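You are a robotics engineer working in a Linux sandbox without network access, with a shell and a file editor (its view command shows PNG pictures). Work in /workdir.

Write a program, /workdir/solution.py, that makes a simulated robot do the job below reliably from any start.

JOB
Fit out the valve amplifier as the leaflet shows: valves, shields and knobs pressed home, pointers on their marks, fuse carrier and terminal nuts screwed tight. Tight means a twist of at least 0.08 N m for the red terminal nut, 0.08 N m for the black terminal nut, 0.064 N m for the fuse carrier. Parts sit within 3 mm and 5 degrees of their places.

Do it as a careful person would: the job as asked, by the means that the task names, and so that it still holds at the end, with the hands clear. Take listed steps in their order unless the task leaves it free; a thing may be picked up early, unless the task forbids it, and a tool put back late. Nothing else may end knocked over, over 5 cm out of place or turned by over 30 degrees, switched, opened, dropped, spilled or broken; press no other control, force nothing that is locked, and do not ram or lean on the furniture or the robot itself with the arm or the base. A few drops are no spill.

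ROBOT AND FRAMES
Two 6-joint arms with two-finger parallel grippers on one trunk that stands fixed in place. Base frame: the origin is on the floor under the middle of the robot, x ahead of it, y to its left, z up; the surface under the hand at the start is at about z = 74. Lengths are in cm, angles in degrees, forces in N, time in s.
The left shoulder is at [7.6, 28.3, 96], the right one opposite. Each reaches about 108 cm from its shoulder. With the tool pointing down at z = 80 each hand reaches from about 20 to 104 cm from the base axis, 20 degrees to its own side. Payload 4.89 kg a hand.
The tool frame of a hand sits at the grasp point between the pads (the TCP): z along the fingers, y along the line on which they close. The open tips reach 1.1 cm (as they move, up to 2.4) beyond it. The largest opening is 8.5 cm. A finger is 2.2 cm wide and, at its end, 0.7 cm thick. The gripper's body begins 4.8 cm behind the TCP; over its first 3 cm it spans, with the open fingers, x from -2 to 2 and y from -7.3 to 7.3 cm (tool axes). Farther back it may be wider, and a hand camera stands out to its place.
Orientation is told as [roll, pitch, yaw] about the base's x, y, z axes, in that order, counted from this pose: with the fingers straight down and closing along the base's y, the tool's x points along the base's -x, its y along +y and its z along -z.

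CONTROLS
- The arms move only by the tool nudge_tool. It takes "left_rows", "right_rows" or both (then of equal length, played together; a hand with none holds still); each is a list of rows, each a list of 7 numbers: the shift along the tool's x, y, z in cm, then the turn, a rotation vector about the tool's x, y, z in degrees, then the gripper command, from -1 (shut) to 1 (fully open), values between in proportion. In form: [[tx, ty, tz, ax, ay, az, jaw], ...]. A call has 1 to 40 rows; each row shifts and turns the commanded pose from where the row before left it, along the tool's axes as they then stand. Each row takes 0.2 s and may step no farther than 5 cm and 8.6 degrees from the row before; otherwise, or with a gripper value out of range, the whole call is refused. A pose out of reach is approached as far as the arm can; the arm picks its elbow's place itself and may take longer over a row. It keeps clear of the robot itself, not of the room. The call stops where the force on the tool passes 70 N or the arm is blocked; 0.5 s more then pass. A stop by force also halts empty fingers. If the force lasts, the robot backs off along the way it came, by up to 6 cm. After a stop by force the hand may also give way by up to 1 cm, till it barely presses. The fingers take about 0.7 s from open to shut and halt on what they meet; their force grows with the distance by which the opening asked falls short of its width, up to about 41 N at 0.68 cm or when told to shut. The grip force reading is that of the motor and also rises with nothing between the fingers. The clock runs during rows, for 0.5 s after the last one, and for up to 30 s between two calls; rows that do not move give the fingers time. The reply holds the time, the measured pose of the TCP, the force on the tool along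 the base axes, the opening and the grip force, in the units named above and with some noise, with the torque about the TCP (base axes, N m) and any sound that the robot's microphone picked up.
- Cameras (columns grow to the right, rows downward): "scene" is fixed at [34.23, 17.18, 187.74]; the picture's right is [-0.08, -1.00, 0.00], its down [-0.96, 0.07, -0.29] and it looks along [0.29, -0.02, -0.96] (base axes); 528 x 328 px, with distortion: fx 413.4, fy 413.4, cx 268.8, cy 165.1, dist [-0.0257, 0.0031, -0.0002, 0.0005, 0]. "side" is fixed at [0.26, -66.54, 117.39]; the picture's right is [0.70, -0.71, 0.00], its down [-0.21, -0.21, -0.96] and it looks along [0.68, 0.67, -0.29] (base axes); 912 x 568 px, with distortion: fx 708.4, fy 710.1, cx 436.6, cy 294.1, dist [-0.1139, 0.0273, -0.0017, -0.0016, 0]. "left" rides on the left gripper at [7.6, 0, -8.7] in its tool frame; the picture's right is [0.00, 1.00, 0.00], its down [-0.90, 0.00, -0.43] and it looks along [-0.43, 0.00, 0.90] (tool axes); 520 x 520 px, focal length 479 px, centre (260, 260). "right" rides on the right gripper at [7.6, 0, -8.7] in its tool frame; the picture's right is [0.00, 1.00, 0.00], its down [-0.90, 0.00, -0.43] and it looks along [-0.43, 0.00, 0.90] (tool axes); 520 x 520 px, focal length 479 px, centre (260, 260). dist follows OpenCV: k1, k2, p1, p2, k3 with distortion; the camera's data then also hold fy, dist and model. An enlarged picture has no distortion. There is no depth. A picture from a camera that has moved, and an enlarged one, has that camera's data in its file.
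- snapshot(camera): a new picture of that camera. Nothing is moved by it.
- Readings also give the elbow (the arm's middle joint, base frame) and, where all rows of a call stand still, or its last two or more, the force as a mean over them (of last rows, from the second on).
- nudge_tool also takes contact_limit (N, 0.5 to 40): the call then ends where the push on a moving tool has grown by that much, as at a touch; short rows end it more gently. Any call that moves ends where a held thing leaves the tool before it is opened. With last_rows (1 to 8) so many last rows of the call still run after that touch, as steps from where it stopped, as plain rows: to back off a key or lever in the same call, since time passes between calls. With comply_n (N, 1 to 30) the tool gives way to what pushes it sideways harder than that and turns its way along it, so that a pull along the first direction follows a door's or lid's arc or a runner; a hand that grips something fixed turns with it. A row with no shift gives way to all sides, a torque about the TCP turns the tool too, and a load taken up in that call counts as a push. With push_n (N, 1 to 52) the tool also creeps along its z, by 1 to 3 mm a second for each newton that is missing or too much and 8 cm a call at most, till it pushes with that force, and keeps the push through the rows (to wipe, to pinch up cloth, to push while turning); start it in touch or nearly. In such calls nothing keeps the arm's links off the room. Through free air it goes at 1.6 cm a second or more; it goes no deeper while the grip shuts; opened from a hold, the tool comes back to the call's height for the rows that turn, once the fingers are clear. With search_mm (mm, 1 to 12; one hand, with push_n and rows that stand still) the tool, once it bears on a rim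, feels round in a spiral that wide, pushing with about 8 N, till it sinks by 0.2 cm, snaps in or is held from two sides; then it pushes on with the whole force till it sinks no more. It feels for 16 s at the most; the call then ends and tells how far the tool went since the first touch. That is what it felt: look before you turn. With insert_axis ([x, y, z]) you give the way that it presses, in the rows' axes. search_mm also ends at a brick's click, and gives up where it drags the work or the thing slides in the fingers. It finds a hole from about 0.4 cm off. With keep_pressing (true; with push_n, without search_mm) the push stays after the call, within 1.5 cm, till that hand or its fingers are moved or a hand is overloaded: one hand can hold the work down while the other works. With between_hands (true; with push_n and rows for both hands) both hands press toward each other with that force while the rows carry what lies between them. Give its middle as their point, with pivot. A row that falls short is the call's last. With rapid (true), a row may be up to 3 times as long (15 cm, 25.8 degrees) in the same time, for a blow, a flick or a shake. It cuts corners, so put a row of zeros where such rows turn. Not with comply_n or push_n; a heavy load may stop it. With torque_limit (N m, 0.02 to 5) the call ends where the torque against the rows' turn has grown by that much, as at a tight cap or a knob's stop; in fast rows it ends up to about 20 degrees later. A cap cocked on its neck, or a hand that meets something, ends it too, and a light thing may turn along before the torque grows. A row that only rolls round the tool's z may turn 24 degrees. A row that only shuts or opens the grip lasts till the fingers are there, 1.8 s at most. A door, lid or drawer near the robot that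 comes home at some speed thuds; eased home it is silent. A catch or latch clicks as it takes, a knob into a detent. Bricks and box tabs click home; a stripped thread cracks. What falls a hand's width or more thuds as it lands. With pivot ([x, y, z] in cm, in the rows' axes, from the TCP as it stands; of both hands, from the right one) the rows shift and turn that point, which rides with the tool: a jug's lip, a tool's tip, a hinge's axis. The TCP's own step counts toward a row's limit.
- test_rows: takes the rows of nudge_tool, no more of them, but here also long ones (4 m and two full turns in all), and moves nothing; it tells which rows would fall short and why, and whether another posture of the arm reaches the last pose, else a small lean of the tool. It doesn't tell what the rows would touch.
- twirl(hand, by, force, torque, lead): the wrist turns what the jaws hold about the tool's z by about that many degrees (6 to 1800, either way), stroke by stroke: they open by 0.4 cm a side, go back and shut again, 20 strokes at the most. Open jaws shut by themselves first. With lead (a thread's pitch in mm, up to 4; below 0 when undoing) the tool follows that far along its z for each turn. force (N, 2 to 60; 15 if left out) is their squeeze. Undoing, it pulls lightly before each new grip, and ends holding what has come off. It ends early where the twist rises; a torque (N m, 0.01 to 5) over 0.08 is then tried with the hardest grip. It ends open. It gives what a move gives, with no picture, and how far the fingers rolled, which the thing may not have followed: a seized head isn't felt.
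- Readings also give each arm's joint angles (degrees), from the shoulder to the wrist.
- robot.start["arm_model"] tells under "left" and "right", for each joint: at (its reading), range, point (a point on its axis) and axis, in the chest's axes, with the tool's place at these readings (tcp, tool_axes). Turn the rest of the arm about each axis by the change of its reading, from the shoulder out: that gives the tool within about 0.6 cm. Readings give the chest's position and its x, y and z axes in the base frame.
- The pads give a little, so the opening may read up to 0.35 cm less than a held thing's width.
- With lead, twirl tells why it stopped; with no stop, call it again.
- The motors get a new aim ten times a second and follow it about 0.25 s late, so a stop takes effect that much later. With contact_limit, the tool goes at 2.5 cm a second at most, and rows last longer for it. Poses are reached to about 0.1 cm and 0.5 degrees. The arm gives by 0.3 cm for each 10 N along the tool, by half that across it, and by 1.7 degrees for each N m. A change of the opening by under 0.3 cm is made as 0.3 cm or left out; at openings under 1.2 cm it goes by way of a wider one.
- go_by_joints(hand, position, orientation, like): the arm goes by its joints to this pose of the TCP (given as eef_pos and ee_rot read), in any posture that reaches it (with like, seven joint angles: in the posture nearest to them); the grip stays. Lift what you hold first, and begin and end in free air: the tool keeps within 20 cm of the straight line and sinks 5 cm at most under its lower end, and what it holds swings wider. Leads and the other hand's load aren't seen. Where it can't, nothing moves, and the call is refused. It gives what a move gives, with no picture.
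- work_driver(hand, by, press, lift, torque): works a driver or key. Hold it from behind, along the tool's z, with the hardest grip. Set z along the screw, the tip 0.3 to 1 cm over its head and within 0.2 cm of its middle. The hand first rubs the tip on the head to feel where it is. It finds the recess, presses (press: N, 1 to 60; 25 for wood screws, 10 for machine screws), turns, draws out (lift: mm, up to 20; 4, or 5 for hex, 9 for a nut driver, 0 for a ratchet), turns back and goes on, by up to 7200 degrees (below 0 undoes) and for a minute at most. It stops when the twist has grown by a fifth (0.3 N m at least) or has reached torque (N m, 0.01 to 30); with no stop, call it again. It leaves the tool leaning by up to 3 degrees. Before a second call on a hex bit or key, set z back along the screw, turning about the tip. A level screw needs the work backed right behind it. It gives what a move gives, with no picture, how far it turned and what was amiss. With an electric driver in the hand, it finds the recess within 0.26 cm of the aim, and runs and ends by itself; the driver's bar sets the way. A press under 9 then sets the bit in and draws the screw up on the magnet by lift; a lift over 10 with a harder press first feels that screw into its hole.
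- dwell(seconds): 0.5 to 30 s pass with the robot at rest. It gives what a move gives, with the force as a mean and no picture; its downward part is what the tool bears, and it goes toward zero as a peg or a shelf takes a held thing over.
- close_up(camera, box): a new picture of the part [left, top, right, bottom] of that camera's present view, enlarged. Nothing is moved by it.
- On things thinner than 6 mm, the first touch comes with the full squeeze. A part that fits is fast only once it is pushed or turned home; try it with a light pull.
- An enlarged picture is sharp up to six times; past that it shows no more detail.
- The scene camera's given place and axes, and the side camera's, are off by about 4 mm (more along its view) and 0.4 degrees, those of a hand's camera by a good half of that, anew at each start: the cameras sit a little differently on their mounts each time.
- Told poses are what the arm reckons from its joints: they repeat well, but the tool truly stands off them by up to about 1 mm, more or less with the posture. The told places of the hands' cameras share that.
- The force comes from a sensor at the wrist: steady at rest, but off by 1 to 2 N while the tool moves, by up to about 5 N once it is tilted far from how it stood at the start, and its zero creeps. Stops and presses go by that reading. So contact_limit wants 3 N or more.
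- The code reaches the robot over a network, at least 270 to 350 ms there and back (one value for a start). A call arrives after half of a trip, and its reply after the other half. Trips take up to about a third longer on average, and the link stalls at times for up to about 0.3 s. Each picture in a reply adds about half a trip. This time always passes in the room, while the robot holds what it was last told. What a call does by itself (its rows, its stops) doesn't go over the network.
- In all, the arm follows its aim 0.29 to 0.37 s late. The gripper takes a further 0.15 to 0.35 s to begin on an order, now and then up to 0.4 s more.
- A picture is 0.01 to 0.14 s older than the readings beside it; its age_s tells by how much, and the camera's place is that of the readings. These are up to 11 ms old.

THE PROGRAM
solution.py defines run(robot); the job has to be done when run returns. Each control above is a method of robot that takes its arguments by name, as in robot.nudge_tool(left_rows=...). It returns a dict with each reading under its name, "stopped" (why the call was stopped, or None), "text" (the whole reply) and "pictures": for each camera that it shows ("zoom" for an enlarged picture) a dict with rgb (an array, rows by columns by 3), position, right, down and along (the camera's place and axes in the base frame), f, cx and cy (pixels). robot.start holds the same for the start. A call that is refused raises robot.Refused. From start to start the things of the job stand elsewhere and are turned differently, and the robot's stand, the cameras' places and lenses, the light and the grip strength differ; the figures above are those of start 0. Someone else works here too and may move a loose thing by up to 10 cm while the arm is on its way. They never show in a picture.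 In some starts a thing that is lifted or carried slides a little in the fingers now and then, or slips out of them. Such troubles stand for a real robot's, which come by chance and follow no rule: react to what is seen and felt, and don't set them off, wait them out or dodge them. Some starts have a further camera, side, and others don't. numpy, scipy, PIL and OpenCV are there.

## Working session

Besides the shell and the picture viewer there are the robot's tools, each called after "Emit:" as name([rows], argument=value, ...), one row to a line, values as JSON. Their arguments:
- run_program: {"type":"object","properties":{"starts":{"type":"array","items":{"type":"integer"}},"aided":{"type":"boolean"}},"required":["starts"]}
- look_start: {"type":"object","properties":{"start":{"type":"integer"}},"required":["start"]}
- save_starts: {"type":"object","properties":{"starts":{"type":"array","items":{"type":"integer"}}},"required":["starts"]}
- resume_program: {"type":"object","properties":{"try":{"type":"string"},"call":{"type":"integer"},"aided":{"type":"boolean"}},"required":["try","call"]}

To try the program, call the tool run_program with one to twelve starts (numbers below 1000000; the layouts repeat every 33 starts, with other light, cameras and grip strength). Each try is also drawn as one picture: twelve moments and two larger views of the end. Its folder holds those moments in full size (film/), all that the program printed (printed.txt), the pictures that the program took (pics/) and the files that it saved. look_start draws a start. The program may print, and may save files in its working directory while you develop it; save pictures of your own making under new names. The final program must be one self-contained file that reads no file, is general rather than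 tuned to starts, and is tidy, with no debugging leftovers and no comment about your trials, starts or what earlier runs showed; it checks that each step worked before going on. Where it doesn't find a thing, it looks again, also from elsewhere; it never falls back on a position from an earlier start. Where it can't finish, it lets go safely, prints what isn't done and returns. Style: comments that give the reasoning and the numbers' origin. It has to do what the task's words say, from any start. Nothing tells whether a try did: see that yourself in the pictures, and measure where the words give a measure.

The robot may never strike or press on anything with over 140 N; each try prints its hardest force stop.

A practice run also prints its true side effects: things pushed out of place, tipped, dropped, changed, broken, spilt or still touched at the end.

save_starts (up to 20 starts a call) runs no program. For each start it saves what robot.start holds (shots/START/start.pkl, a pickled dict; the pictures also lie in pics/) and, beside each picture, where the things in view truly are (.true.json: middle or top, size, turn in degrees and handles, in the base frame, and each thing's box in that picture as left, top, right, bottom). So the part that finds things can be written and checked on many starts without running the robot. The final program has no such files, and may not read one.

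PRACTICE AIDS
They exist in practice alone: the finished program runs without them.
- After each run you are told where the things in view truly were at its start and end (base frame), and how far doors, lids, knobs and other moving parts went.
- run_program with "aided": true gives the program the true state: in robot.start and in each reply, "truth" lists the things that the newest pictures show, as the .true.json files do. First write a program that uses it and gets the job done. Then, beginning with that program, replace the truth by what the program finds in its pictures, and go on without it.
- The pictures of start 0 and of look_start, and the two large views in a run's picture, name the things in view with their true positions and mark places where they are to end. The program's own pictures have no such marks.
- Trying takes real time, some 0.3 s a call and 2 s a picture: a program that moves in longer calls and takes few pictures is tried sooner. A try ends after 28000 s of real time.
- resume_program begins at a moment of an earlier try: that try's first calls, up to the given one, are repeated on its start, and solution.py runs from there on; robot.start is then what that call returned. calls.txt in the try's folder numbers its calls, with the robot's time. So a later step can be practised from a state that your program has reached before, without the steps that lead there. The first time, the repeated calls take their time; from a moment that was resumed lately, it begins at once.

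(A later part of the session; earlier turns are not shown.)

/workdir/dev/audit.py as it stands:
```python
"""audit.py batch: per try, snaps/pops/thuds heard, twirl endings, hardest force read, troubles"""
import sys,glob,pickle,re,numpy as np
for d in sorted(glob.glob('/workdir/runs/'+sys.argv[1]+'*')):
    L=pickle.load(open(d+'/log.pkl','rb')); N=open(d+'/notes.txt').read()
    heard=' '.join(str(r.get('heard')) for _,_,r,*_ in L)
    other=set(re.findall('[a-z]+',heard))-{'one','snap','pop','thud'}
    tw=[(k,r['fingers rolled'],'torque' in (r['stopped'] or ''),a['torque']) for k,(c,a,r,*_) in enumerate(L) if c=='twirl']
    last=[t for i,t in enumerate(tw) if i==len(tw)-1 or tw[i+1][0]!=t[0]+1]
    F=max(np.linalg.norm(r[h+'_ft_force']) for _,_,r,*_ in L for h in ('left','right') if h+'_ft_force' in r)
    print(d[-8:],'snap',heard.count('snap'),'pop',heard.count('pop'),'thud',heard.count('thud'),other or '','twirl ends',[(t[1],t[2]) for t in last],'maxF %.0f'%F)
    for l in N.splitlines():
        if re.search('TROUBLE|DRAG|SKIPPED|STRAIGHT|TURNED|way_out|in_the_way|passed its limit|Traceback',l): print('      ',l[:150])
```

Emit:
run_program(starts=[496,498,499,502,506,508,510,511,513,514,515,525])

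```text
start 496: the program ran to its end; ended at 1725 s after 481 calls; force stops 0; side effects: none; picture: runs/028_start496/film.png
truly, at the start (base frame, cm): rectifier valve middle [101.7, 38.1, 75.9], turned -34.0 degrees; power valve middle [94.6, 29.8, 76.4], turned 170.0 degrees; power valve middle [84.0, 33.5, 76.4], turned 162.0 degrees; power valve middle [91.8, -30.3, 76.4], turned -98.0 degrees; power valve middle [103.0, -23.2, 75.6], turned 148.0 degrees; small valve middle [79.0, 41.5, 79.0], turned -90.0 degrees; valve shield middle [67.5, 28.6, 76.2], turned -36.0 degrees; small valve middle [79.0, -17.0, 79.0], turned -90.0 degrees; valve shield middle [77.0, -21.8, 76.2], turned 35.0 degrees; pointer knob middle [60.2, -0.9, 74.9], turned 7.0 degrees; pointer knob middle [64.1, -16.0, 75.7], turned -70.0 degrees; pointer knob middle [73.1, -27.5, 75.7], turned -163.0 degrees; red terminal nut middle [61.0, 16.9, 74.9], turned -88.0 degrees; black terminal nut middle [60.6, 22.9, 74.7], turned 13.0 degrees; fuse carrier middle [82.1, 37.7, 75.7], turned 169.0 degrees; teal recital t-shirt middle [73.9, 64.0, 77.5], its own corners (two of the hem, then the upper outer ends) [[65.8, 64.5, 74.2], [73.4, 66.3, 74.1], [75.5, 54.1, 74.1], [67.9, 71.3, 74.3]], the middle of its top edge [83.1, 58.7, 74.2], 17% lying open
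truly, at the end (base frame, cm): rectifier valve middle [82.2, 21.0, 85.5], turned -130.0 degrees; power valve middle [82.2, 14.2, 85.0], turned -160.0 degrees; power valve middle [82.2, 8.2, 84.9], turned -101.0 degrees; power valve middle [82.2, -3.8, 84.9], turned -94.0 degrees; power valve middle [82.2, 2.2, 85.0], turned -64.0 degrees; small valve middle [76.3, 16.8, 82.9], turned -90.0 degrees; valve shield middle [76.2, 16.8, 83.1], turned -65.0 degrees; small valve middle [76.2, 11.4, 82.9], turned -90.0 degrees; valve shield middle [76.2, 11.4, 83.1], turned -154.0 degrees; pointer knob middle [76.4, 5.6, 81.2], turned -90.0 degrees; pointer knob middle [76.4, 0.2, 81.2], turned -92.0 degrees; pointer knob middle [76.4, -5.2, 81.2], turned -91.0 degrees; red terminal nut middle [89.8, 1.0, 81.6], turned 119.0 degrees; black terminal nut middle [89.8, -5.0, 81.6], turned 119.0 degrees; fuse carrier middle [76.2, 22.2, 81.9], turned -76.0 degrees; yellow patch plug middle [44.7, 75.9, 74.7], turned -90.0 degrees
The amplifier is fitted out.

start 498: the program ran to its end; ended at 1553 s after 430 calls; force stops 0; side effects: none; picture: runs/028_start498/film.png
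truly, at the start (base frame, cm): rectifier valve middle [89.2, 30.0, 75.9], turned -17.0 degrees; power valve middle [84.7, 40.6, 76.3], turned 152.0 degrees; power valve middle [79.0, 26.0, 79.9], turned -90.0 degrees; power valve middle [86.6, -22.6, 76.0], turned -117.0 degrees; power valve middle [81.7, -34.5, 76.4], turned -89.0 degrees; small valve middle [69.0, 36.5, 79.0], turned -90.0 degrees; valve shield middle [53.1, 29.1, 76.2], turned 80.0 degrees; small valve middle [69.0, -22.0, 79.0], turned -90.0 degrees; valve shield middle [72.0, -31.0, 76.2], turned -124.0 degrees; pointer knob middle [50.4, -14.5, 74.9], turned 75.0 degrees; pointer knob middle [56.1, -7.3, 75.7], turned 173.0 degrees; pointer knob middle [63.5, -34.7, 75.7], turned 112.0 degrees; red terminal nut middle [62.4, 27.8, 75.5], turned -172.0 degrees; black terminal nut middle [53.6, 12.0, 75.5], turned -30.0 degrees; fuse carrier middle [70.9, 40.0, 75.7], turned -120.0 degrees; amplifier chassis middle [73.0, 3.0, 80.5], turned -90.0 degrees
truly, at the end (base frame, cm): rectifier valve middle [72.3, 16.0, 85.5], turned -72.0 degrees; power valve middle [72.3, 9.2, 84.9], turned 169.0 degrees; power valve middle [72.3, 3.2, 84.9], turned -46.0 degrees; power valve middle [72.3, -2.8, 84.9], turned 172.0 degrees; power valve middle [72.3, -8.8, 85.0], turned -169.0 degrees; small valve middle [66.3, 11.8, 82.9], turned -90.0 degrees; valve shield middle [66.3, 11.8, 83.1], turned 117.0 degrees; small valve middle [66.3, 6.4, 82.9], turned -91.0 degrees; valve shield middle [66.3, 6.4, 83.1], turned 96.0 degrees; pointer knob middle [66.5, -4.8, 81.2], turned -90.0 degrees; pointer knob middle [66.5, 0.6, 81.2], turned -90.0 degrees; pointer knob middle [66.5, -10.2, 81.2], turned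 -90.0 degrees; red terminal nut middle [79.9, -4.0, 81.6], turned 74.0 degrees; black terminal nut middle [79.9, -10.0, 81.6], turned 126.0 degrees; fuse carrier middle [66.3, 17.2, 81.9], turned 97.0 degrees; yellow patch plug middle [34.7, 70.9, 74.7], turned -90.0 degrees
The amplifier is fitted out.

start 499: the program ran to its end; ended at 1624 s after 447 calls; force stops 0; side effects: none; picture: runs/028_start499/film.png
truly, at the start (base frame, cm): rectifier valve middle [90.1, 25.6, 75.9], turned -156.0 degrees; power valve middle [86.8, 39.8, 75.6], turned 110.0 degrees; power valve middle [74.0, 37.2, 76.4], turned -159.0 degrees; power valve middle [65.0, -48.2, 75.6], turned 112.0 degrees; power valve middle [86.7, -33.7, 76.0], turned -121.0 degrees; small valve middle [69.0, 31.5, 79.0], turned -90.0 degrees; valve shield middle [59.1, 28.7, 76.2], turned 101.0 degrees; small valve middle [69.0, -27.0, 79.0], turned -90.0 degrees; valve shield middle [83.8, -39.2, 76.2], turned 57.0 degrees; pointer knob middle [50.8, -15.3, 74.9], turned -19.0 degrees; pointer knob middle [50.1, -3.1, 74.9], turned 104.0 degrees; pointer knob middle [61.1, -34.4, 75.7], turned -16.0 degrees; red terminal nut middle [53.6, 29.0, 75.5], turned -117.0 degrees; black terminal nut middle [50.0, 4.9, 74.9], turned 91.0 degrees; fuse carrier middle [65.9, 34.5, 75.7], turned -72.0 degrees; amplifier chassis middle [73.0, -2.0, 80.5], turned -90.0 degrees
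truly, at the end (base frame, cm): rectifier valve middle [72.2, 11.0, 85.5], turned -168.0 degrees; power valve middle [72.2, 4.2, 85.0], turned -150.0 degrees; power valve middle [72.2, -1.8, 84.9], turned -93.0 degrees; power valve middle [72.2, -13.8, 84.9], turned -7.0 degrees; power valve middle [72.2, -7.8, 84.9], turned -179.0 degrees; small valve middle [66.3, 6.8, 82.9], turned -90.0 degrees; valve shield middle [66.2, 6.8, 83.1], turned -109.0 degrees; small valve middle [66.3, 1.4, 82.9], turned -91.0 degrees; valve shield middle [66.2, 1.4, 83.1], turned 116.0 degrees; pointer knob middle [66.4, -9.8, 81.2], turned -90.0 degrees; pointer knob middle [66.4, -4.4, 81.2], turned -90.0 degrees; pointer knob middle [66.4, -15.2, 81.2], turned -90.0 degrees; red terminal nut middle [79.8, -9.0, 81.6], turned -112.0 degrees; black terminal nut middle [79.8, -15.0, 81.6], turned -77.0 degrees; fuse carrier middle [66.2, 12.2, 81.9], turned -132.0 degrees; yellow patch lead middle [48.8, 68.5, 74.3]
The amplifier is fitted out.

start 502: the program ran to its end; ended at 4410 s after 1573 calls; force stops 0; side effects: va black on the floor; picture: runs/028_start502/film.png
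truly, at the start (base frame, cm): rectifier valve middle [95.4, 35.4, 76.2], turned 152.0 degrees; power valve middle [95.6, 17.3, 76.2], turned -89.0 degrees; power valve middle [93.9, 25.3, 79.6], turned 26.0 degrees; power valve middle [97.8, -40.9, 75.6], turned -16.0 degrees; power valve middle [79.4, -36.3, 76.4], turned 175.0 degrees; small valve middle [79.0, 26.5, 79.0], turned -90.0 degrees; valve shield middle [70.8, 20.0, 76.2], turned 11.0 degrees; small valve middle [79.0, -32.0, 79.0], turned -90.0 degrees; valve shield middle [91.3, -44.6, 76.2], turned 96.0 degrees; pointer knob middle [67.7, -7.2, 75.7], turned -97.0 degrees; pointer knob middle [62.6, -26.1, 75.7], turned 29.0 degrees; pointer knob middle [71.6, -46.4, 75.7], turned -167.0 degrees; red terminal nut middle [68.2, 10.3, 75.5], turned 88.0 degrees; black terminal nut middle [58.0, 6.0, 74.7], turned -73.0 degrees; fuse carrier middle [58.8, 30.2, 74.9], turned -109.0 degrees; teal recital t-shirt middle [73.9, 49.0, 77.5], its own corners (two of the hem, then the upper outer ends) [[65.8, 49.5, 74.2], [73.4, 51.3, 74.1], [75.5, 39.1, 74.1], [67.8, 56.3, 74.3]], the middle of its top edge [83.1, 43.7, 74.2], 17% lying open
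truly, at the end (base frame, cm): rectifier valve middle [95.3, 35.4, 76.2], turned 152.0 degrees; power valve middle [95.6, 17.3, 76.2], turned -82.0 degrees; power valve middle [93.9, 25.3, 79.6], turned 26.0 degrees; power valve middle [97.8, -40.9, 75.6], turned -16.0 degrees; power valve middle [79.4, -36.1, 76.4], turned 98.0 degrees; small valve middle [79.0, 26.5, 79.0], turned -90.0 degrees; valve shield middle [71.1, 20.0, 76.2], turned 8.0 degrees; small valve middle [79.0, -32.0, 79.0], turned -90.0 degrees; valve shield middle [91.3, -44.3, 76.2], turned 87.0 degrees; pointer knob middle [67.7, -7.2, 75.7], turned -97.0 degrees; pointer knob middle [62.6, -26.1, 75.7], turned 29.0 degrees; pointer knob middle [71.6, -46.4, 75.7], turned -167.0 degrees; red terminal nut middle [89.8, -14.0, 81.6], turned 71.0 degrees; black terminal nut middle [40.4, 0.7, 0.7], turned -67.0 degrees; fuse carrier middle [58.8, 30.2, 74.9], turned -109.0 degrees; yellow patch lead middle [58.8, 63.5, 74.3]
Stopped: the black terminal nut is nowhere to be seen.
Not done: the black terminal nut on the black post.
Not done: the fuse carrier on the fuse holder.
Not done: the pointer knob on the volume shaft.
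Not done: the pointer knob on the treble shaft.
Not done: the pointer knob on the bass shaft.
Not done: the small valve on the left preamp socket.
Not done: the small valve on the right preamp socket.
Not done: the valve shield on the left preamp socket.
Not done: the valve shield on the right preamp socket.
Not done: the rectifier valve on the rectifier socket.
Not done: the power valve on the power socket 1.
Not done: the power valve on the power socket 2.
Not done: the power valve on the power socket 3.
Not done: the power valve on the power socket 4.

start 506: the program ran to its end; ended at 1996 s after 564 calls; force stops 0; side effects: rc cloth was pushed out of place; picture: runs/028_start506/film.png
truly, at the start (base frame, cm): rectifier valve middle [84.3, 13.1, 76.7], turned -5.0 degrees; power valve middle [93.2, 26.4, 76.3], turned 175.0 degrees; power valve middle [94.0, 10.0, 76.4], turned -160.0 degrees; power valve middle [83.5, -58.0, 75.6], turned 96.0 degrees; power valve middle [93.1, -47.2, 76.4], turned 132.0 degrees; small valve middle [79.0, 21.5, 79.0], turned -90.0 degrees; valve shield middle [68.6, 4.9, 76.2], turned -75.0 degrees; small valve middle [79.0, -37.0, 79.0], turned -90.0 degrees; valve shield middle [79.4, -47.9, 76.2], turned 81.0 degrees; pointer knob middle [66.2, -19.1, 75.7], turned 66.0 degrees; pointer knob middle [74.7, -41.0, 75.7], turned 50.0 degrees; pointer knob middle [63.2, -43.9, 75.7], turned 153.0 degrees; red terminal nut middle [60.8, 3.8, 74.7], turned 92.0 degrees; black terminal nut middle [66.7, 1.9, 75.5], turned 11.0 degrees; fuse carrier middle [65.7, 26.0, 75.7], turned 43.0 degrees; teal recital t-shirt middle [73.9, 44.0, 77.5], its own corners (two of the hem, then the upper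 outer ends) [[65.8, 44.5, 74.2], [73.4, 46.3, 74.1], [75.5, 34.2, 74.1], [67.8, 51.3, 74.3]], the middle of its top edge [83.1, 38.8, 74.2], 17% lying open
truly, at the end (base frame, cm): rectifier valve middle [82.3, 1.0, 85.6], turned -30.0 degrees; power valve middle [82.3, -5.8, 85.0], turned 137.0 degrees; power valve middle [82.2, -11.8, 84.9], turned -154.0 degrees; power valve middle [82.2, -23.8, 84.9], turned 19.0 degrees; power valve middle [82.2, -17.8, 84.9], turned -175.0 degrees; small valve middle [76.3, -3.2, 82.9], turned 11.0 degrees; valve shield middle [76.2, -3.2, 83.1], turned 87.0 degrees; small valve middle [76.2, -8.6, 82.9], turned -90.0 degrees; valve shield middle [76.2, -8.6, 83.1], turned 141.0 degrees; pointer knob middle [76.4, -14.4, 81.2], turned -90.0 degrees; pointer knob middle [76.4, -19.8, 81.2], turned -88.0 degrees; pointer knob middle [76.4, -25.2, 81.2], turned -90.0 degrees; red terminal nut middle [89.8, -19.0, 81.6], turned 96.0 degrees; black terminal nut middle [89.8, -25.0, 81.6], turned -73.0 degrees; fuse carrier middle [76.2, 2.2, 81.9], turned 92.0 degrees; yellow patch plug middle [44.7, 55.9, 74.7], turned -90.0 degrees
The amplifier is fitted out.

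start 508: the program ran to its end; ended at 1729 s after 506 calls; force stops 0; side effects: none; picture: runs/028_start508/film.png
truly, at the start (base frame, cm): rectifier valve middle [91.8, 36.6, 75.9], turned 79.0 degrees; power valve middle [94.1, 27.6, 76.4], turned 147.0 degrees; power valve middle [89.0, 16.0, 79.9], turned -90.0 degrees; power valve middle [82.9, -45.9, 76.4], turned -111.0 degrees; power valve middle [102.0, -50.2, 75.6], turned -62.0 degrees; small valve middle [79.0, 26.5, 79.0], turned -90.0 degrees; valve shield middle [69.4, 5.9, 76.2], turned 1.0 degrees; small valve middle [79.0, -32.0, 79.0], turned -90.0 degrees; valve shield middle [76.0, -51.0, 75.4], turned -84.0 degrees; pointer knob middle [66.2, -24.0, 75.7], turned -76.0 degrees; pointer knob middle [62.7, -35.9, 75.7], turned -19.0 degrees; pointer knob middle [65.2, -43.1, 75.7], turned 34.0 degrees; red terminal nut middle [54.4, 4.1, 74.7], turned -27.0 degrees; black terminal nut middle [55.0, 11.1, 74.7], turned 148.0 degrees; fuse carrier middle [82.3, 33.0, 75.7], turned -111.0 degrees; duster middle [77.7, -59.2, 75.6], its own corners [[90.3, -51.3, 74.1], [81.9, -57.2, 74.0], [71.4, -65.9, 74.1], [83.9, -62.9, 75.8]], 27% lying open
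truly, at the end (base frame, cm): rectifier valve middle [82.3, 6.0, 85.5], turned 14.0 degrees; power valve middle [82.2, -6.8, 84.9], turned -87.0 degrees; power valve middle [82.2, -0.8, 85.0], turned -45.0 degrees; power valve middle [82.2, -12.8, 85.0], turned 69.0 degrees; power valve middle [82.2, -18.8, 84.9], turned 123.0 degrees; small valve middle [76.3, 1.8, 82.9], turned -89.0 degrees; valve shield middle [76.2, 1.8, 83.1], turned 81.0 degrees; small valve middle [76.2, -3.6, 82.9], turned -90.0 degrees; valve shield middle [76.2, -3.6, 83.1], turned -30.0 degrees; pointer knob middle [76.4, -9.4, 81.2], turned -88.0 degrees; pointer knob middle [76.4, -14.8, 81.2], turned -90.0 degrees; pointer knob middle [76.4, -20.2, 81.2], turned -90.0 degrees; red terminal nut middle [89.8, -14.0, 81.6], turned -154.0 degrees; black terminal nut middle [89.8, -20.0, 81.6], turned 127.0 degrees; fuse carrier middle [76.3, 7.2, 81.9], turned 153.0 degrees; yellow patch plug middle [44.7, 60.9, 74.7], turned -90.0 degrees
The amplifier is fitted out.

start 510: the program ran to its end; ended at 1644 s after 453 calls; force stops 0; side effects: none; picture: runs/028_start510/film.png
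truly, at the start (base frame, cm): rectifier valve middle [84.0, 28.0, 80.5], turned -90.0 degrees; power valve middle [90.9, 29.0, 76.1], turned 97.0 degrees; power valve middle [89.5, 34.7, 76.4], turned 176.0 degrees; power valve middle [88.9, -22.9, 76.4], turned 47.0 degrees; power valve middle [84.4, -39.4, 76.4], turned 72.0 degrees; small valve middle [74.0, 31.5, 79.0], turned -90.0 degrees; valve shield middle [43.4, 11.7, 75.4], turned -98.0 degrees; small valve middle [74.0, -27.0, 79.0], turned -90.0 degrees; valve shield middle [73.1, -39.7, 76.2], turned 41.0 degrees; pointer knob middle [64.1, -9.6, 75.7], turned 91.0 degrees; pointer knob middle [44.6, -21.2, 74.9], turned -157.0 degrees; pointer knob middle [62.6, -37.3, 75.7], turned 138.0 degrees; red terminal nut middle [60.9, 12.1, 75.5], turned -79.0 degrees; black terminal nut middle [59.6, 19.5, 75.5], turned 88.0 degrees; fuse carrier middle [59.2, 33.5, 75.7], turned -99.0 degrees
truly, at the end (base frame, cm): rectifier valve middle [77.3, 11.0, 85.6], turned -89.0 degrees; power valve middle [77.3, 4.2, 85.0], turned 174.0 degrees; power valve middle [77.3, -1.8, 84.9], turned -106.0 degrees; power valve middle [77.3, -7.8, 84.9], turned -34.0 degrees; power valve middle [77.2, -13.8, 85.0], turned 146.0 degrees; small valve middle [71.3, 6.8, 82.9], turned -89.0 degrees; valve shield middle [71.3, 6.8, 83.1], turned 120.0 degrees; small valve middle [71.3, 1.4, 82.9], turned -90.0 degrees; valve shield middle [71.3, 1.4, 83.1], turned 103.0 degrees; pointer knob middle [71.5, -4.4, 81.2], turned -89.0 degrees; pointer knob middle [71.5, -9.8, 81.2], turned -89.0 degrees; pointer knob middle [71.5, -15.2, 81.2], turned -88.0 degrees; red terminal nut middle [84.9, -9.0, 81.6], turned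 -75.0 degrees; black terminal nut middle [84.9, -15.0, 81.6], turned 92.0 degrees; fuse carrier middle [71.3, 12.2, 81.9], turned 110.0 degrees; yellow patch plug middle [39.7, 65.9, 74.7], turned -90.0 degrees
The amplifier is fitted out.

start 511: the program ran to its end; ended at 1517 s after 422 calls; force stops 0; side effects: none; picture: runs/028_start511/film.png
truly, at the start (base frame, cm): rectifier valve middle [83.2, 47.5, 75.9], turned -86.0 degrees; power valve middle [92.9, 30.7, 76.0], turned 88.0 degrees; power valve middle [78.8, 22.2, 76.4], turned 164.0 degrees; power valve middle [87.1, -39.0, 76.4], turned 144.0 degrees; power valve middle [76.3, -45.2, 75.9], turned -141.0 degrees; small valve middle [74.0, 31.5, 79.0], turned -90.0 degrees; valve shield middle [53.9, 14.1, 75.4], turned -173.0 degrees; small valve middle [74.0, -27.0, 79.0], turned -90.0 degrees; valve shield middle [79.8, -33.2, 76.2], turned 6.0 degrees; pointer knob middle [69.4, -26.0, 75.7], turned -67.0 degrees; pointer knob middle [62.3, -7.6, 75.7], turned -175.0 degrees; pointer knob middle [70.2, -35.4, 75.7], turned -137.0 degrees; red terminal nut middle [57.7, 19.2, 75.5], turned 85.0 degrees; black terminal nut middle [55.3, 6.0, 74.7], turned 125.0 degrees; fuse carrier middle [71.0, 24.6, 75.7], turned -38.0 degrees; amplifier chassis middle [78.0, -2.0, 80.5], turned -90.0 degrees
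truly, at the end (base frame, cm): rectifier valve middle [77.2, 11.0, 85.5], turned -96.0 degrees; power valve middle [77.2, 4.2, 85.0], turned -103.0 degrees; power valve middle [77.2, -1.8, 84.9], turned -161.0 degrees; power valve middle [77.2, -7.8, 84.9], turned -57.0 degrees; power valve middle [77.2, -13.8, 84.9], turned 169.0 degrees; small valve middle [71.2, 6.8, 82.9], turned -90.0 degrees; valve shield middle [71.2, 6.8, 83.1], turned 47.0 degrees; small valve middle [71.2, 1.4, 82.9], turned -91.0 degrees; valve shield middle [71.2, 1.4, 83.1], turned -50.0 degrees; pointer knob middle [71.4, -9.8, 81.2], turned -90.0 degrees; pointer knob middle [71.4, -4.4, 81.2], turned -89.0 degrees; pointer knob middle [71.4, -15.2, 81.2], turned -92.0 degrees; red terminal nut middle [84.8, -9.0, 81.6], turned 26.0 degrees; black terminal nut middle [84.8, -15.0, 81.6], turned -24.0 degrees; fuse carrier middle [71.2, 12.2, 81.9], turned -72.0 degrees; yellow patch plug middle [39.7, 65.9, 74.7], turned -90.0 degrees
The amplifier is fitted out.

start 513: the program ran to its end; ended at 1702 s after 473 calls; force stops 0; side effects: none; picture: runs/028_start513/film.png
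truly, at the start (base frame, cm): rectifier valve middle [92.5, 28.5, 76.2], turned 133.0 degrees; power valve middle [92.6, 33.6, 76.0], turned -49.0 degrees; power valve middle [84.0, 26.0, 79.9], turned -90.0 degrees; power valve middle [85.8, -37.1, 76.3], turned -38.0 degrees; power valve middle [71.2, -34.7, 76.4], turned 79.0 degrees; small valve middle [74.0, 36.5, 79.0], turned -90.0 degrees; valve shield middle [52.2, 13.5, 75.4], turned -58.0 degrees; small valve middle [74.0, -22.0, 79.0], turned -90.0 degrees; valve shield middle [79.1, -40.4, 75.4], turned -75.0 degrees; pointer knob middle [59.1, -14.4, 75.7], turned -146.0 degrees; pointer knob middle [62.3, -3.6, 75.7], turned 14.0 degrees; pointer knob middle [50.6, -30.5, 74.9], turned 81.0 degrees; red terminal nut middle [60.5, 30.5, 75.5], turned 104.0 degrees; black terminal nut middle [58.3, 14.5, 75.5], turned 1.0 degrees; fuse carrier middle [66.9, 43.9, 75.1], turned 63.0 degrees; amplifier chassis middle [78.0, 3.0, 80.5], turned -90.0 degrees
truly, at the end (base frame, cm): rectifier valve middle [77.3, 16.0, 85.5], turned 51.0 degrees; power valve middle [77.3, 3.2, 84.9], turned 135.0 degrees; power valve middle [77.3, 9.2, 84.9], turned -45.0 degrees; power valve middle [77.3, -8.8, 85.0], turned 177.0 degrees; power valve middle [77.3, -2.8, 84.9], turned 146.0 degrees; small valve middle [71.3, 11.8, 83.0], turned -89.0 degrees; valve shield middle [71.3, 11.8, 83.1], turned 74.0 degrees; small valve middle [71.3, 6.4, 82.9], turned -111.0 degrees; valve shield middle [71.3, 6.4, 83.1], turned -97.0 degrees; pointer knob middle [71.5, -4.8, 81.2], turned -90.0 degrees; pointer knob middle [71.5, 0.6, 81.2], turned -90.0 degrees; pointer knob middle [71.5, -10.2, 81.2], turned -90.0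 degrees; red terminal nut middle [84.9, -4.0, 81.6], turned -157.0 degrees; black terminal nut middle [84.9, -10.0, 81.6], turned -38.0 degrees; fuse carrier middle [71.3, 17.2, 81.9], turned 93.0 degrees; yellow patch lead middle [53.8, 73.5, 74.3]
The amplifier is fitted out.

start 514: the program ran to its end; ended at 1681 s after 478 calls; force stops 0; side effects: none; picture: runs/028_start514/film.png
truly, at the start (base frame, cm): rectifier valve middle [79.1, 17.2, 76.7], turned 166.0 degrees; power valve middle [83.9, 31.6, 75.6], turned 116.0 degrees; power valve middle [92.0, 25.7, 76.0], turned 93.0 degrees; power valve middle [86.1, -57.5, 75.6], turned -112.0 degrees; power valve middle [78.5, -42.1, 76.4], turned 167.0 degrees; small valve middle [74.0, 21.5, 79.0], turned -90.0 degrees; valve shield middle [46.9, -1.2, 75.4], turned -7.0 degrees; small valve middle [74.0, -37.0, 79.0], turned -90.0 degrees; valve shield middle [78.4, -52.2, 76.2], turned 53.0 degrees; pointer knob middle [64.2, -13.0, 75.7], turned -152.0 degrees; pointer knob middle [47.7, -32.6, 74.9], turned 86.0 degrees; pointer knob middle [67.7, -50.0, 75.7], turned 74.0 degrees; red terminal nut middle [66.7, 15.2, 75.5], turned -25.0 degrees; black terminal nut middle [58.8, 0.2, 75.5], turned 45.0 degrees; fuse carrier middle [61.4, 24.6, 75.7], turned 27.0 degrees; teal recital t-shirt middle [68.9, 44.0, 77.5], its own corners (two of the hem, then the upper outer ends) [[60.8, 44.5, 74.2], [68.4, 46.3, 74.1], [70.5, 34.1, 74.1], [62.8, 51.3, 74.3]], the middle of its top edge [78.1, 38.7, 74.2], 17% lying open
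truly, at the end (base frame, cm): rectifier valve middle [77.2, 1.0, 85.5], turned 46.0 degrees; power valve middle [77.2, -5.8, 84.9], turned -124.0 degrees; power valve middle [77.2, -11.8, 84.9], turned -148.0 degrees; power valve middle [77.2, -23.8, 84.9], turned 49.0 degrees; power valve middle [77.2, -17.9, 85.0], turned -124.0 degrees; small valve middle [71.2, -3.2, 82.9], turned -90.0 degrees; valve shield middle [71.2, -3.2, 83.1], turned 164.0 degrees; small valve middle [71.3, -8.6, 82.9], turned -90.0 degrees; valve shield middle [71.2, -8.6, 83.1], turned -148.0 degrees; pointer knob middle [71.4, -14.4, 81.2], turned -90.0 degrees; pointer knob middle [71.4, -19.8, 81.2], turned -88.0 degrees; pointer knob middle [71.4, -25.2, 81.2], turned -89.0 degrees; red terminal nut middle [84.8, -19.1, 81.6], turned -24.0 degrees; black terminal nut middle [84.8, -25.1, 81.6], turned -17.0 degrees; fuse carrier middle [71.2, 2.2, 81.9], turned 3.0 degrees; yellow patch plug middle [39.7, 55.9, 74.7], turned -90.0 degrees
The amplifier is fitted out.

start 515: the program ran to its end; ended at 1442 s after 414 calls; force stops 0; side effects: none; picture: runs/028_start515/film.png
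truly, at the start (base frame, cm): rectifier valve middle [84.1, 21.3, 75.9], turned -44.0 degrees; power valve middle [81.8, 32.0, 76.1], turned 18.0 degrees; power valve middle [83.3, 45.7, 75.6], turned -139.0 degrees; power valve middle [78.8, -26.6, 76.4], turned 168.0 degrees; power valve middle [62.2, -40.3, 76.4], turned 49.0 degrees; small valve middle [64.0, 31.5, 79.0], turned -90.0 degrees; valve shield middle [59.0, 23.5, 76.2], turned -46.0 degrees; small valve middle [64.0, -27.0, 79.0], turned -90.0 degrees; valve shield middle [70.8, -41.3, 76.2], turned -51.0 degrees; pointer knob middle [53.5, -14.5, 75.7], turned 94.0 degrees; pointer knob middle [51.2, -8.4, 75.7], turned 104.0 degrees; pointer knob middle [56.7, -33.7, 75.7], turned 64.0 degrees; red terminal nut middle [55.4, 10.6, 75.5], turned -73.0 degrees; black terminal nut middle [39.2, 5.4, 74.7], turned -6.0 degrees; fuse carrier middle [55.5, 36.0, 75.7], turned -15.0 degrees; teal recital t-shirt middle [58.9, 54.0, 77.5], its own corners (two of the hem, then the upper outer ends) [[50.8, 54.5, 74.2], [58.4, 56.3, 74.1], [60.5, 44.1, 74.1], [52.8, 61.3, 74.3]], the middle of its top edge [68.1, 48.7, 74.2], 17% lying open
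truly, at the end (base frame, cm): rectifier valve middle [67.2, 11.0, 85.5], turned -43.0 degrees; power valve middle [67.2, -1.9, 85.0], turned -102.0 degrees; power valve middle [67.2, 4.2, 85.0], turned 56.0 degrees; power valve middle [67.2, -7.8, 84.9], turned -76.0 degrees; power valve middle [67.2, -13.9, 85.0], turned -64.0 degrees; small valve middle [61.2, 6.8, 82.9], turned -90.0 degrees; valve shield middle [61.2, 6.8, 83.1], turned 117.0 degrees; small valve middle [61.2, 1.4, 82.9], turned -91.0 degrees; valve shield middle [61.2, 1.4, 83.1], turned -93.0 degrees; pointer knob middle [61.4, -9.8, 81.2], turned -91.0 degrees; pointer knob middle [61.4, -4.4, 81.2], turned -90.0 degrees; pointer knob middle [61.4, -15.2, 81.2], turned -90.0 degrees; red terminal nut middle [74.8, -9.0, 81.6], turned -59.0 degrees; black terminal nut middle [74.8, -15.0, 81.6], turned 2.0 degrees; fuse carrier middle [61.2, 12.2, 81.9], turned -129.0 degrees; yellow patch plug middle [29.7, 65.9, 74.7], turned -90.0 degrees
The amplifier is fitted out.

start 525: the program ran to its end; ended at 1570 s after 466 calls; force stops 0; side effects: none; picture: runs/028_start525/film.png
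truly, at the start (base frame, cm): rectifier valve middle [68.5, 28.9, 76.7], turned 10.0 degrees; power valve middle [74.0, 35.0, 79.9], turned -90.0 degrees; power valve middle [87.6, 28.6, 75.6], turned 143.0 degrees; power valve middle [74.1, -46.0, 75.6], turned 96.0 degrees; power valve middle [76.9, -49.8, 75.6], turned 82.0 degrees; small valve middle [64.0, 31.5, 79.0], turned -90.0 degrees; valve shield middle [35.9, 13.3, 75.4], turned 60.0 degrees; small valve middle [64.0, -27.0, 79.0], turned -90.0 degrees; valve shield middle [61.7, -34.4, 76.2], turned 30.0 degrees; pointer knob middle [42.9, -21.8, 74.9], turned -142.0 degrees; pointer knob middle [51.0, -6.1, 75.7], turned -37.0 degrees; pointer knob middle [37.9, -31.5, 74.9], turned 124.0 degrees; red terminal nut middle [56.3, 22.3, 75.5], turned -180.0 degrees; black terminal nut middle [44.8, 12.2, 74.9], turned 95.0 degrees; fuse carrier middle [50.6, 34.9, 75.7], turned -27.0 degrees; amplifier chassis middle [68.0, -2.0, 80.5], turned -90.0 degrees
truly, at the end (base frame, cm): rectifier valve middle [67.2, 11.0, 85.5], turned 30.0 degrees; power valve middle [67.2, 4.2, 84.9], turned -45.0 degrees; power valve middle [67.2, -1.8, 84.9], turned -156.0 degrees; power valve middle [67.2, -7.8, 85.0], turned 125.0 degrees; power valve middle [67.2, -13.8, 85.0], turned -56.0 degrees; small valve middle [61.2, 6.8, 82.9], turned -90.0 degrees; valve shield middle [61.2, 6.8, 83.1], turned 145.0 degrees; small valve middle [61.2, 1.4, 82.9], turned -90.0 degrees; valve shield middle [61.2, 1.4, 83.1], turned 166.0 degrees; pointer knob middle [61.4, -9.8, 81.2], turned -91.0 degrees; pointer knob middle [61.4, -4.4, 81.2], turned -90.0 degrees; pointer knob middle [61.4, -15.2, 81.2], turned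 -89.0 degrees; red terminal nut middle [74.8, -9.0, 81.6], turned 45.0 degrees; black terminal nut middle [74.8, -15.0, 81.6], turned -64.0 degrees; fuse carrier middle [61.2, 12.2, 81.9], turned 125.0 degrees; yellow patch plug middle [29.7, 65.9, 74.7], turned -90.0 degrees
The amplifier is fitted out.
```

```bash
cd /workdir; python dev/audit.py 028 2>&1 | cut -c1-400 | head -60
```

```text
start496 snap 12 pop 0 thud 0  twirl ends [(8.0, True), (0.0, True), (1.0, True)] maxF 50
       [105 t611]   way_out None
       [105 t611]   in_the_way power valve [84.   33.42 76.49] ax[ 0.14  0.99 -0.02]
start498 snap 12 pop 0 thud 0  twirl ends [(0.0, True), (0.0, True), (0.0, True)] maxF 50
start499 snap 12 pop 0 thud 0  twirl ends [(1.0, True), (1.0, True), (1.0, True)] maxF 52
       [411 t1508]   way_out right 2.2 by [-0.01  3.2   0.  ] rolls True
start502 snap 0 pop 0 thud 2  twirl ends [(1.0, True)] maxF 3
       [72 t356] TROUBLE the black terminal nut has slipped out of the fingers
       [248 t798] TROUBLE the black terminal nut is nowhere to be seen
       [433 t1324] TROUBLE the black terminal nut is nowhere to be seen
       [608 t1763] TROUBLE the black terminal nut is nowhere to be seen
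       [784 t2244] TROUBLE the black terminal nut is nowhere to be seen
       [960 t2723] TROUBLE the black terminal nut is nowhere to be seen
       [1136 t3196] TROUBLE the black terminal nut is nowhere to be seen
       [1280 t3603] TROUBLE the black terminal nut is nowhere to be seen
       [1298 t3637] TROUBLE the black terminal nut is nowhere to be seen
       [1409 t3947] TROUBLE the black terminal nut is nowhere to be seen
       [1520 t4263] TROUBLE the black terminal nut is nowhere to be seen
       [1538 t4318] TROUBLE the black terminal nut is nowhere to be seen
       [1556 t4362] TROUBLE the black terminal nut is nowhere to be seen
       [1572 t4403] TROUBLE the black terminal nut is nowhere to be seen
       [1572 t4403] TROUBLE the black terminal nut is nowhere to be seen
start506 snap 12 pop 0 thud 0  twirl ends [(1.0, True), (1.0, True), (1.0, True)] maxF 50
       [512 t1833]   way_out right 1.6 by [ 6.32 -0.99  0.  ] rolls False
start508 snap 12 pop 0 thud 2  twirl ends [(0.0, True), (1.0, True), (1.0, True)] maxF 51
       [72 t355] TROUBLE the black terminal nut has slipped out of the fingers
       [166 t813] TURNED
       [376 t1377] TROUBLE the power valve has slipped out of the fingers
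start510 snap 12 pop 0 thud 0  twirl ends [(1.0, True), (0.0, True), (0.0, True)] maxF 51
start511 snap 12 pop 0 thud 1  twirl ends [(1.0, True), (1.0, True), (1.0, True)] maxF 33
       [51 t137] TROUBLE the red terminal nut has slipped out of the fingers
       [108 t616]   way_out left 2.2 by [-1.83  1.29  0.  ] rolls True
start513 snap 12 pop 0 thud 0  twirl ends [(0.0, True), (0.0, True), (0.0, True)] maxF 51
       [316 t1272] TROUBLE the rectifier valve has slipped out of the fingers
start514 snap 12 pop 0 thud 0  twirl ends [(0.0, True), (1.0, True), (0.0, True)] maxF 51
       [440 t1577] TROUBLE the power valve has slipped out of the fingers
start515 snap 12 pop 0 thud 0  twirl ends [(0.0, True), (0.0, True), (1.0, True)] maxF 32
start525 snap 12 pop 0 thud 0  twirl ends [(0.0, True), (1.0, True), (1.0, True)] maxF 51
       [242 t991] TURNED
```

```bash
cd /workdir; cat dev/n.py; ls runs/028_start502 | head; python dev/n.py 028_start502 0 130 2>&1 | cut -c1-260 | head -80
```

```text
"""n.py run [from to] [-v]: compact notes"""
import sys,re,glob
a=[x for x in sys.argv[1:] if x!='-v']; v='-v' in sys.argv
lo,hi=(int(a[1]),int(a[2])) if len(a)>2 else (0,10**9)
for l in open(glob.glob(f'/workdir/runs/{a[0]}')[0]+'/notes.txt'):
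    m=re.match(r'\[(\d+) ',l)
    if m and not lo<=int(m[1])<=hi: continue
    l=re.sub(r"(left|right) joints allow a turn about the tool's z of: \[[^\]]*\];? ?",'',l.rstrip())
    l=re.sub(r"stopped in row (\d+) \(\w+ hand\): the force on the tool changed by as much as was asked.*",r'TOUCH r\1',l)
    l=re.sub(r'the \w+ tool went since the first touch','went',l); l=re.sub(' +',' ',l)
    if not v and re.search(r' w [\d.]+ ?$',l) and 'nudge' in l and 'push' not in l: continue
    print(l[:250])
calls.txt
film
film.png
log.pkl
notes.txt
pics
printed.txt
solution.py
states.pkl
[0 t0] board 0.78
[38 t74] calibrate 0.76 [83.03 -6.93 73.97] yaw 0.02
[38 t74] leaflet 0.73 [15.05 0.1 0. ]
[38 t74] find_parts 15 of 15
[38 t74] == 0 red terminal nut -> red post
[43 t115] measured(2) 0.80 red terminal nut [68.24 10.29 75.57] ax[-0. -0. 1.] moved 0.06 mark 0.50
[43 t115] plan right slant 0 lean 0 cost 0.2 w 1.96/3.06 straight True
[46 t127] confirm [0.01 0.11 0. ] 0.1 merit 0.78
[48 t134] take w 1.84 off 0.02 0.00
[52 t141] side NONE
[52 t141] in_hand(1) foot [-0.04 0. 2.9 ] d [-0.03 0. -0.01] turn [ 0. -0.3 0. ] edges [0.77]
[53 t146] . nudge r [ 89.7 -14. 84.37] F [0.1 0.2 0.9] w 1.84 TOUCH r16
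[54 t210] . twirl r {'by': 1800} [ 89.79 -14.02 84.14] F [-0.3 -0.6 0.5] w 2.83 fingers rolled: 1040.0; strokes: 7
[55 t271] . twirl r {'by': 1800} [ 89.75 -14.09 83.97] F [ 0. -0.4 0.4] w 2.83 fingers rolled: 900.0; strokes: 6
[56 t305] . twirl r {'by': 1800} [ 89.81 -14.02 83.93] F [-0.6 -0.9 0.4] w 2.83 fingers rolled: 203.0; strokes: 4; stopped: the twist at the wrist rose to the torque asked for
[57 t318] . twirl r {'by': 1800} [ 89.82 -14.02 83.94] F [-0.5 -0.2 0.6] w 2.83 fingers rolled: 1.0; strokes: 2; stopped: the twist at the wrist rose to the torque asked for
[59 t320] on_seat(1) [ 0. 0. -0.03] tilt [ 0.2 -0.2] yaw 0.0 edges 0.81 bare 0.26
[59 t320] == 1 black terminal nut -> black post
[64 t334] measured(2) 0.57 black terminal nut [57.96 6.03 74.73] ax[0. 0. 1.] moved 0.27 mark 0.50
[64 t334] plan right slant 0 lean 0 cost 0.2 w 1.96/3.06 straight True
[67 t345] confirm [ 0.03 0.05 -0. ] 0.0 merit 0.67
[69 t351] take w 1.92 off 0.01 -0.00
[71 t355] . nudge r [64.49 3.42 87.3 ] F [-0.2 -0.7 0.1] w 0.0 heard: thud; stopped in row 5 (right hand): the held thing left the tool; the commanded pose is now the measured one
[72 t356] . nudge r [64.49 3.43 87.32] F [-0.2 -0.2 0.4] w 0.0 heard: thud
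[72 t356] TROUBLE the black terminal nut has slipped out of the fingers
[79 t374] find_parts 0 of 1
[116 t446] find_parts 13 of 14
[123 t482] find_parts 0 of 1
```

```bash
cd /workdir; python dev/n.py 028_start506 2>&1 | grep -E "==|plan|TROUBLE|way_out|in_the_way|cloth" | cut -c1-200 | head -70; cat runs/028_start506/printed.txt | tail -5; ls runs/028_start506/film
```

```text
[38 t76] == 0 red terminal nut -> red post
[43 t116] plan right slant 0 lean 0 cost 0.2 w 1.96/3.06 straight True
[59 t327] == 1 black terminal nut -> black post
[64 t341] plan right slant 0 lean 0 cost 0.3 w 1.96/3.06 straight True
[80 t560] == 2 fuse carrier -> fuse holder
[85 t575] plan left slant 60 lean 30 cost 1.9 w 1.77/2.87 straight True
[108 t697] == 3 pointer knob -> volume shaft
[113 t711] plan right slant 0 lean 0 cost 0.1 w 2.47/3.57 straight True
[130 t757] == 4 pointer knob -> treble shaft
[134 t764] plan right slant 0 lean 0 cost 0.1 w 2.47/3.57 straight True
[148 t799] == 5 pointer knob -> bass shaft
[152 t806] plan left slant 0 lean 0 cost 0.1 w 2.47/3.57 straight True
[170 t857] == 6 small valve -> left preamp socket
[174 t865] plan left slant 120 lean 60 cost 1.4 w 2.1/3.20 straight False
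[190 t916] plan left slant 60 lean 28 cost 1.5 w 2.1/3.20 straight True
[235 t1036] plan left slant -90 lean 15 cost 2.2 w 2.1/3.20 straight False
[255 t1093] plan left slant 60 lean 28 cost 1.5 w 2.1/3.20 straight True
[276 t1155] == 7 small valve -> right preamp socket
[280 t1162] plan right slant 0 lean 0 cost 0.0 w 2.1/3.20 straight True
[298 t1208] == 8 valve shield -> left preamp socket
[306 t1230] plan left slant 60 lean 30 cost 1.2 w 2.77/3.87 straight True
[336 t1317] == 9 valve shield -> right preamp socket
[340 t1327] plan right slant 60 lean 30 cost 1.2 w 2.77/3.87 straight True
[366 t1401] == 10 rectifier valve -> rectifier socket
[371 t1418] plan left slant -90 lean 15 cost 1.5 w 3.06/4.16 straight False
[386 t1467] plan left slant 60 lean 26 cost 1.5 w 3.26/4.36 straight True
[404 t1519] == 11 power valve -> power socket 1
[410 t1533] plan left slant 60 lean 35 cost 1.5 w 2.9/4.00 straight True
[427 t1586] == 12 power valve -> power socket 2
[432 t1597] plan left slant -120 lean 28 cost 1.1 w 2.9/4.00 straight False
[450 t1651] plan left slant 30 lean 62 cost 1.0 w 2.9/4.00 straight True
[468 t1702] == 13 power valve -> power socket 3
[474 t1720] plan right slant 90 lean 2 cost 0.7 w 2.9/4.00 straight False
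[488 t1761] plan left slant 30 lean 62 cost 1.0 w 2.9/4.00 straight True
[506 t1813] == 14 power valve -> power socket 4
[512 t1833] plan None straight False
[512 t1833] way_out right 1.6 by [ 6.32 -0.99 0. ] rolls False
[522 t1874] plan right slant 90 lean 2 cost 0.6 w 2.9/4.00 straight False
[538 t1925] plan right slant 30 lean 63 cost 0.9 w 2.9/4.00 straight True
[556 t1979] == 15 pointer knob -> volume shaft
[559 t1984] == 16 pointer knob -> treble shaft
[561 t1987] == 17 pointer knob -> bass shaft
The amplifier is fitted out.
00_0s.png
01_28s.png
02_61s.png
03_133s.png
04_311s.png
05_436s.png
06_608s.png
07_802s.png
08_993s.png
09_1375s.png
10_1697s.png
11_1996s.png
```

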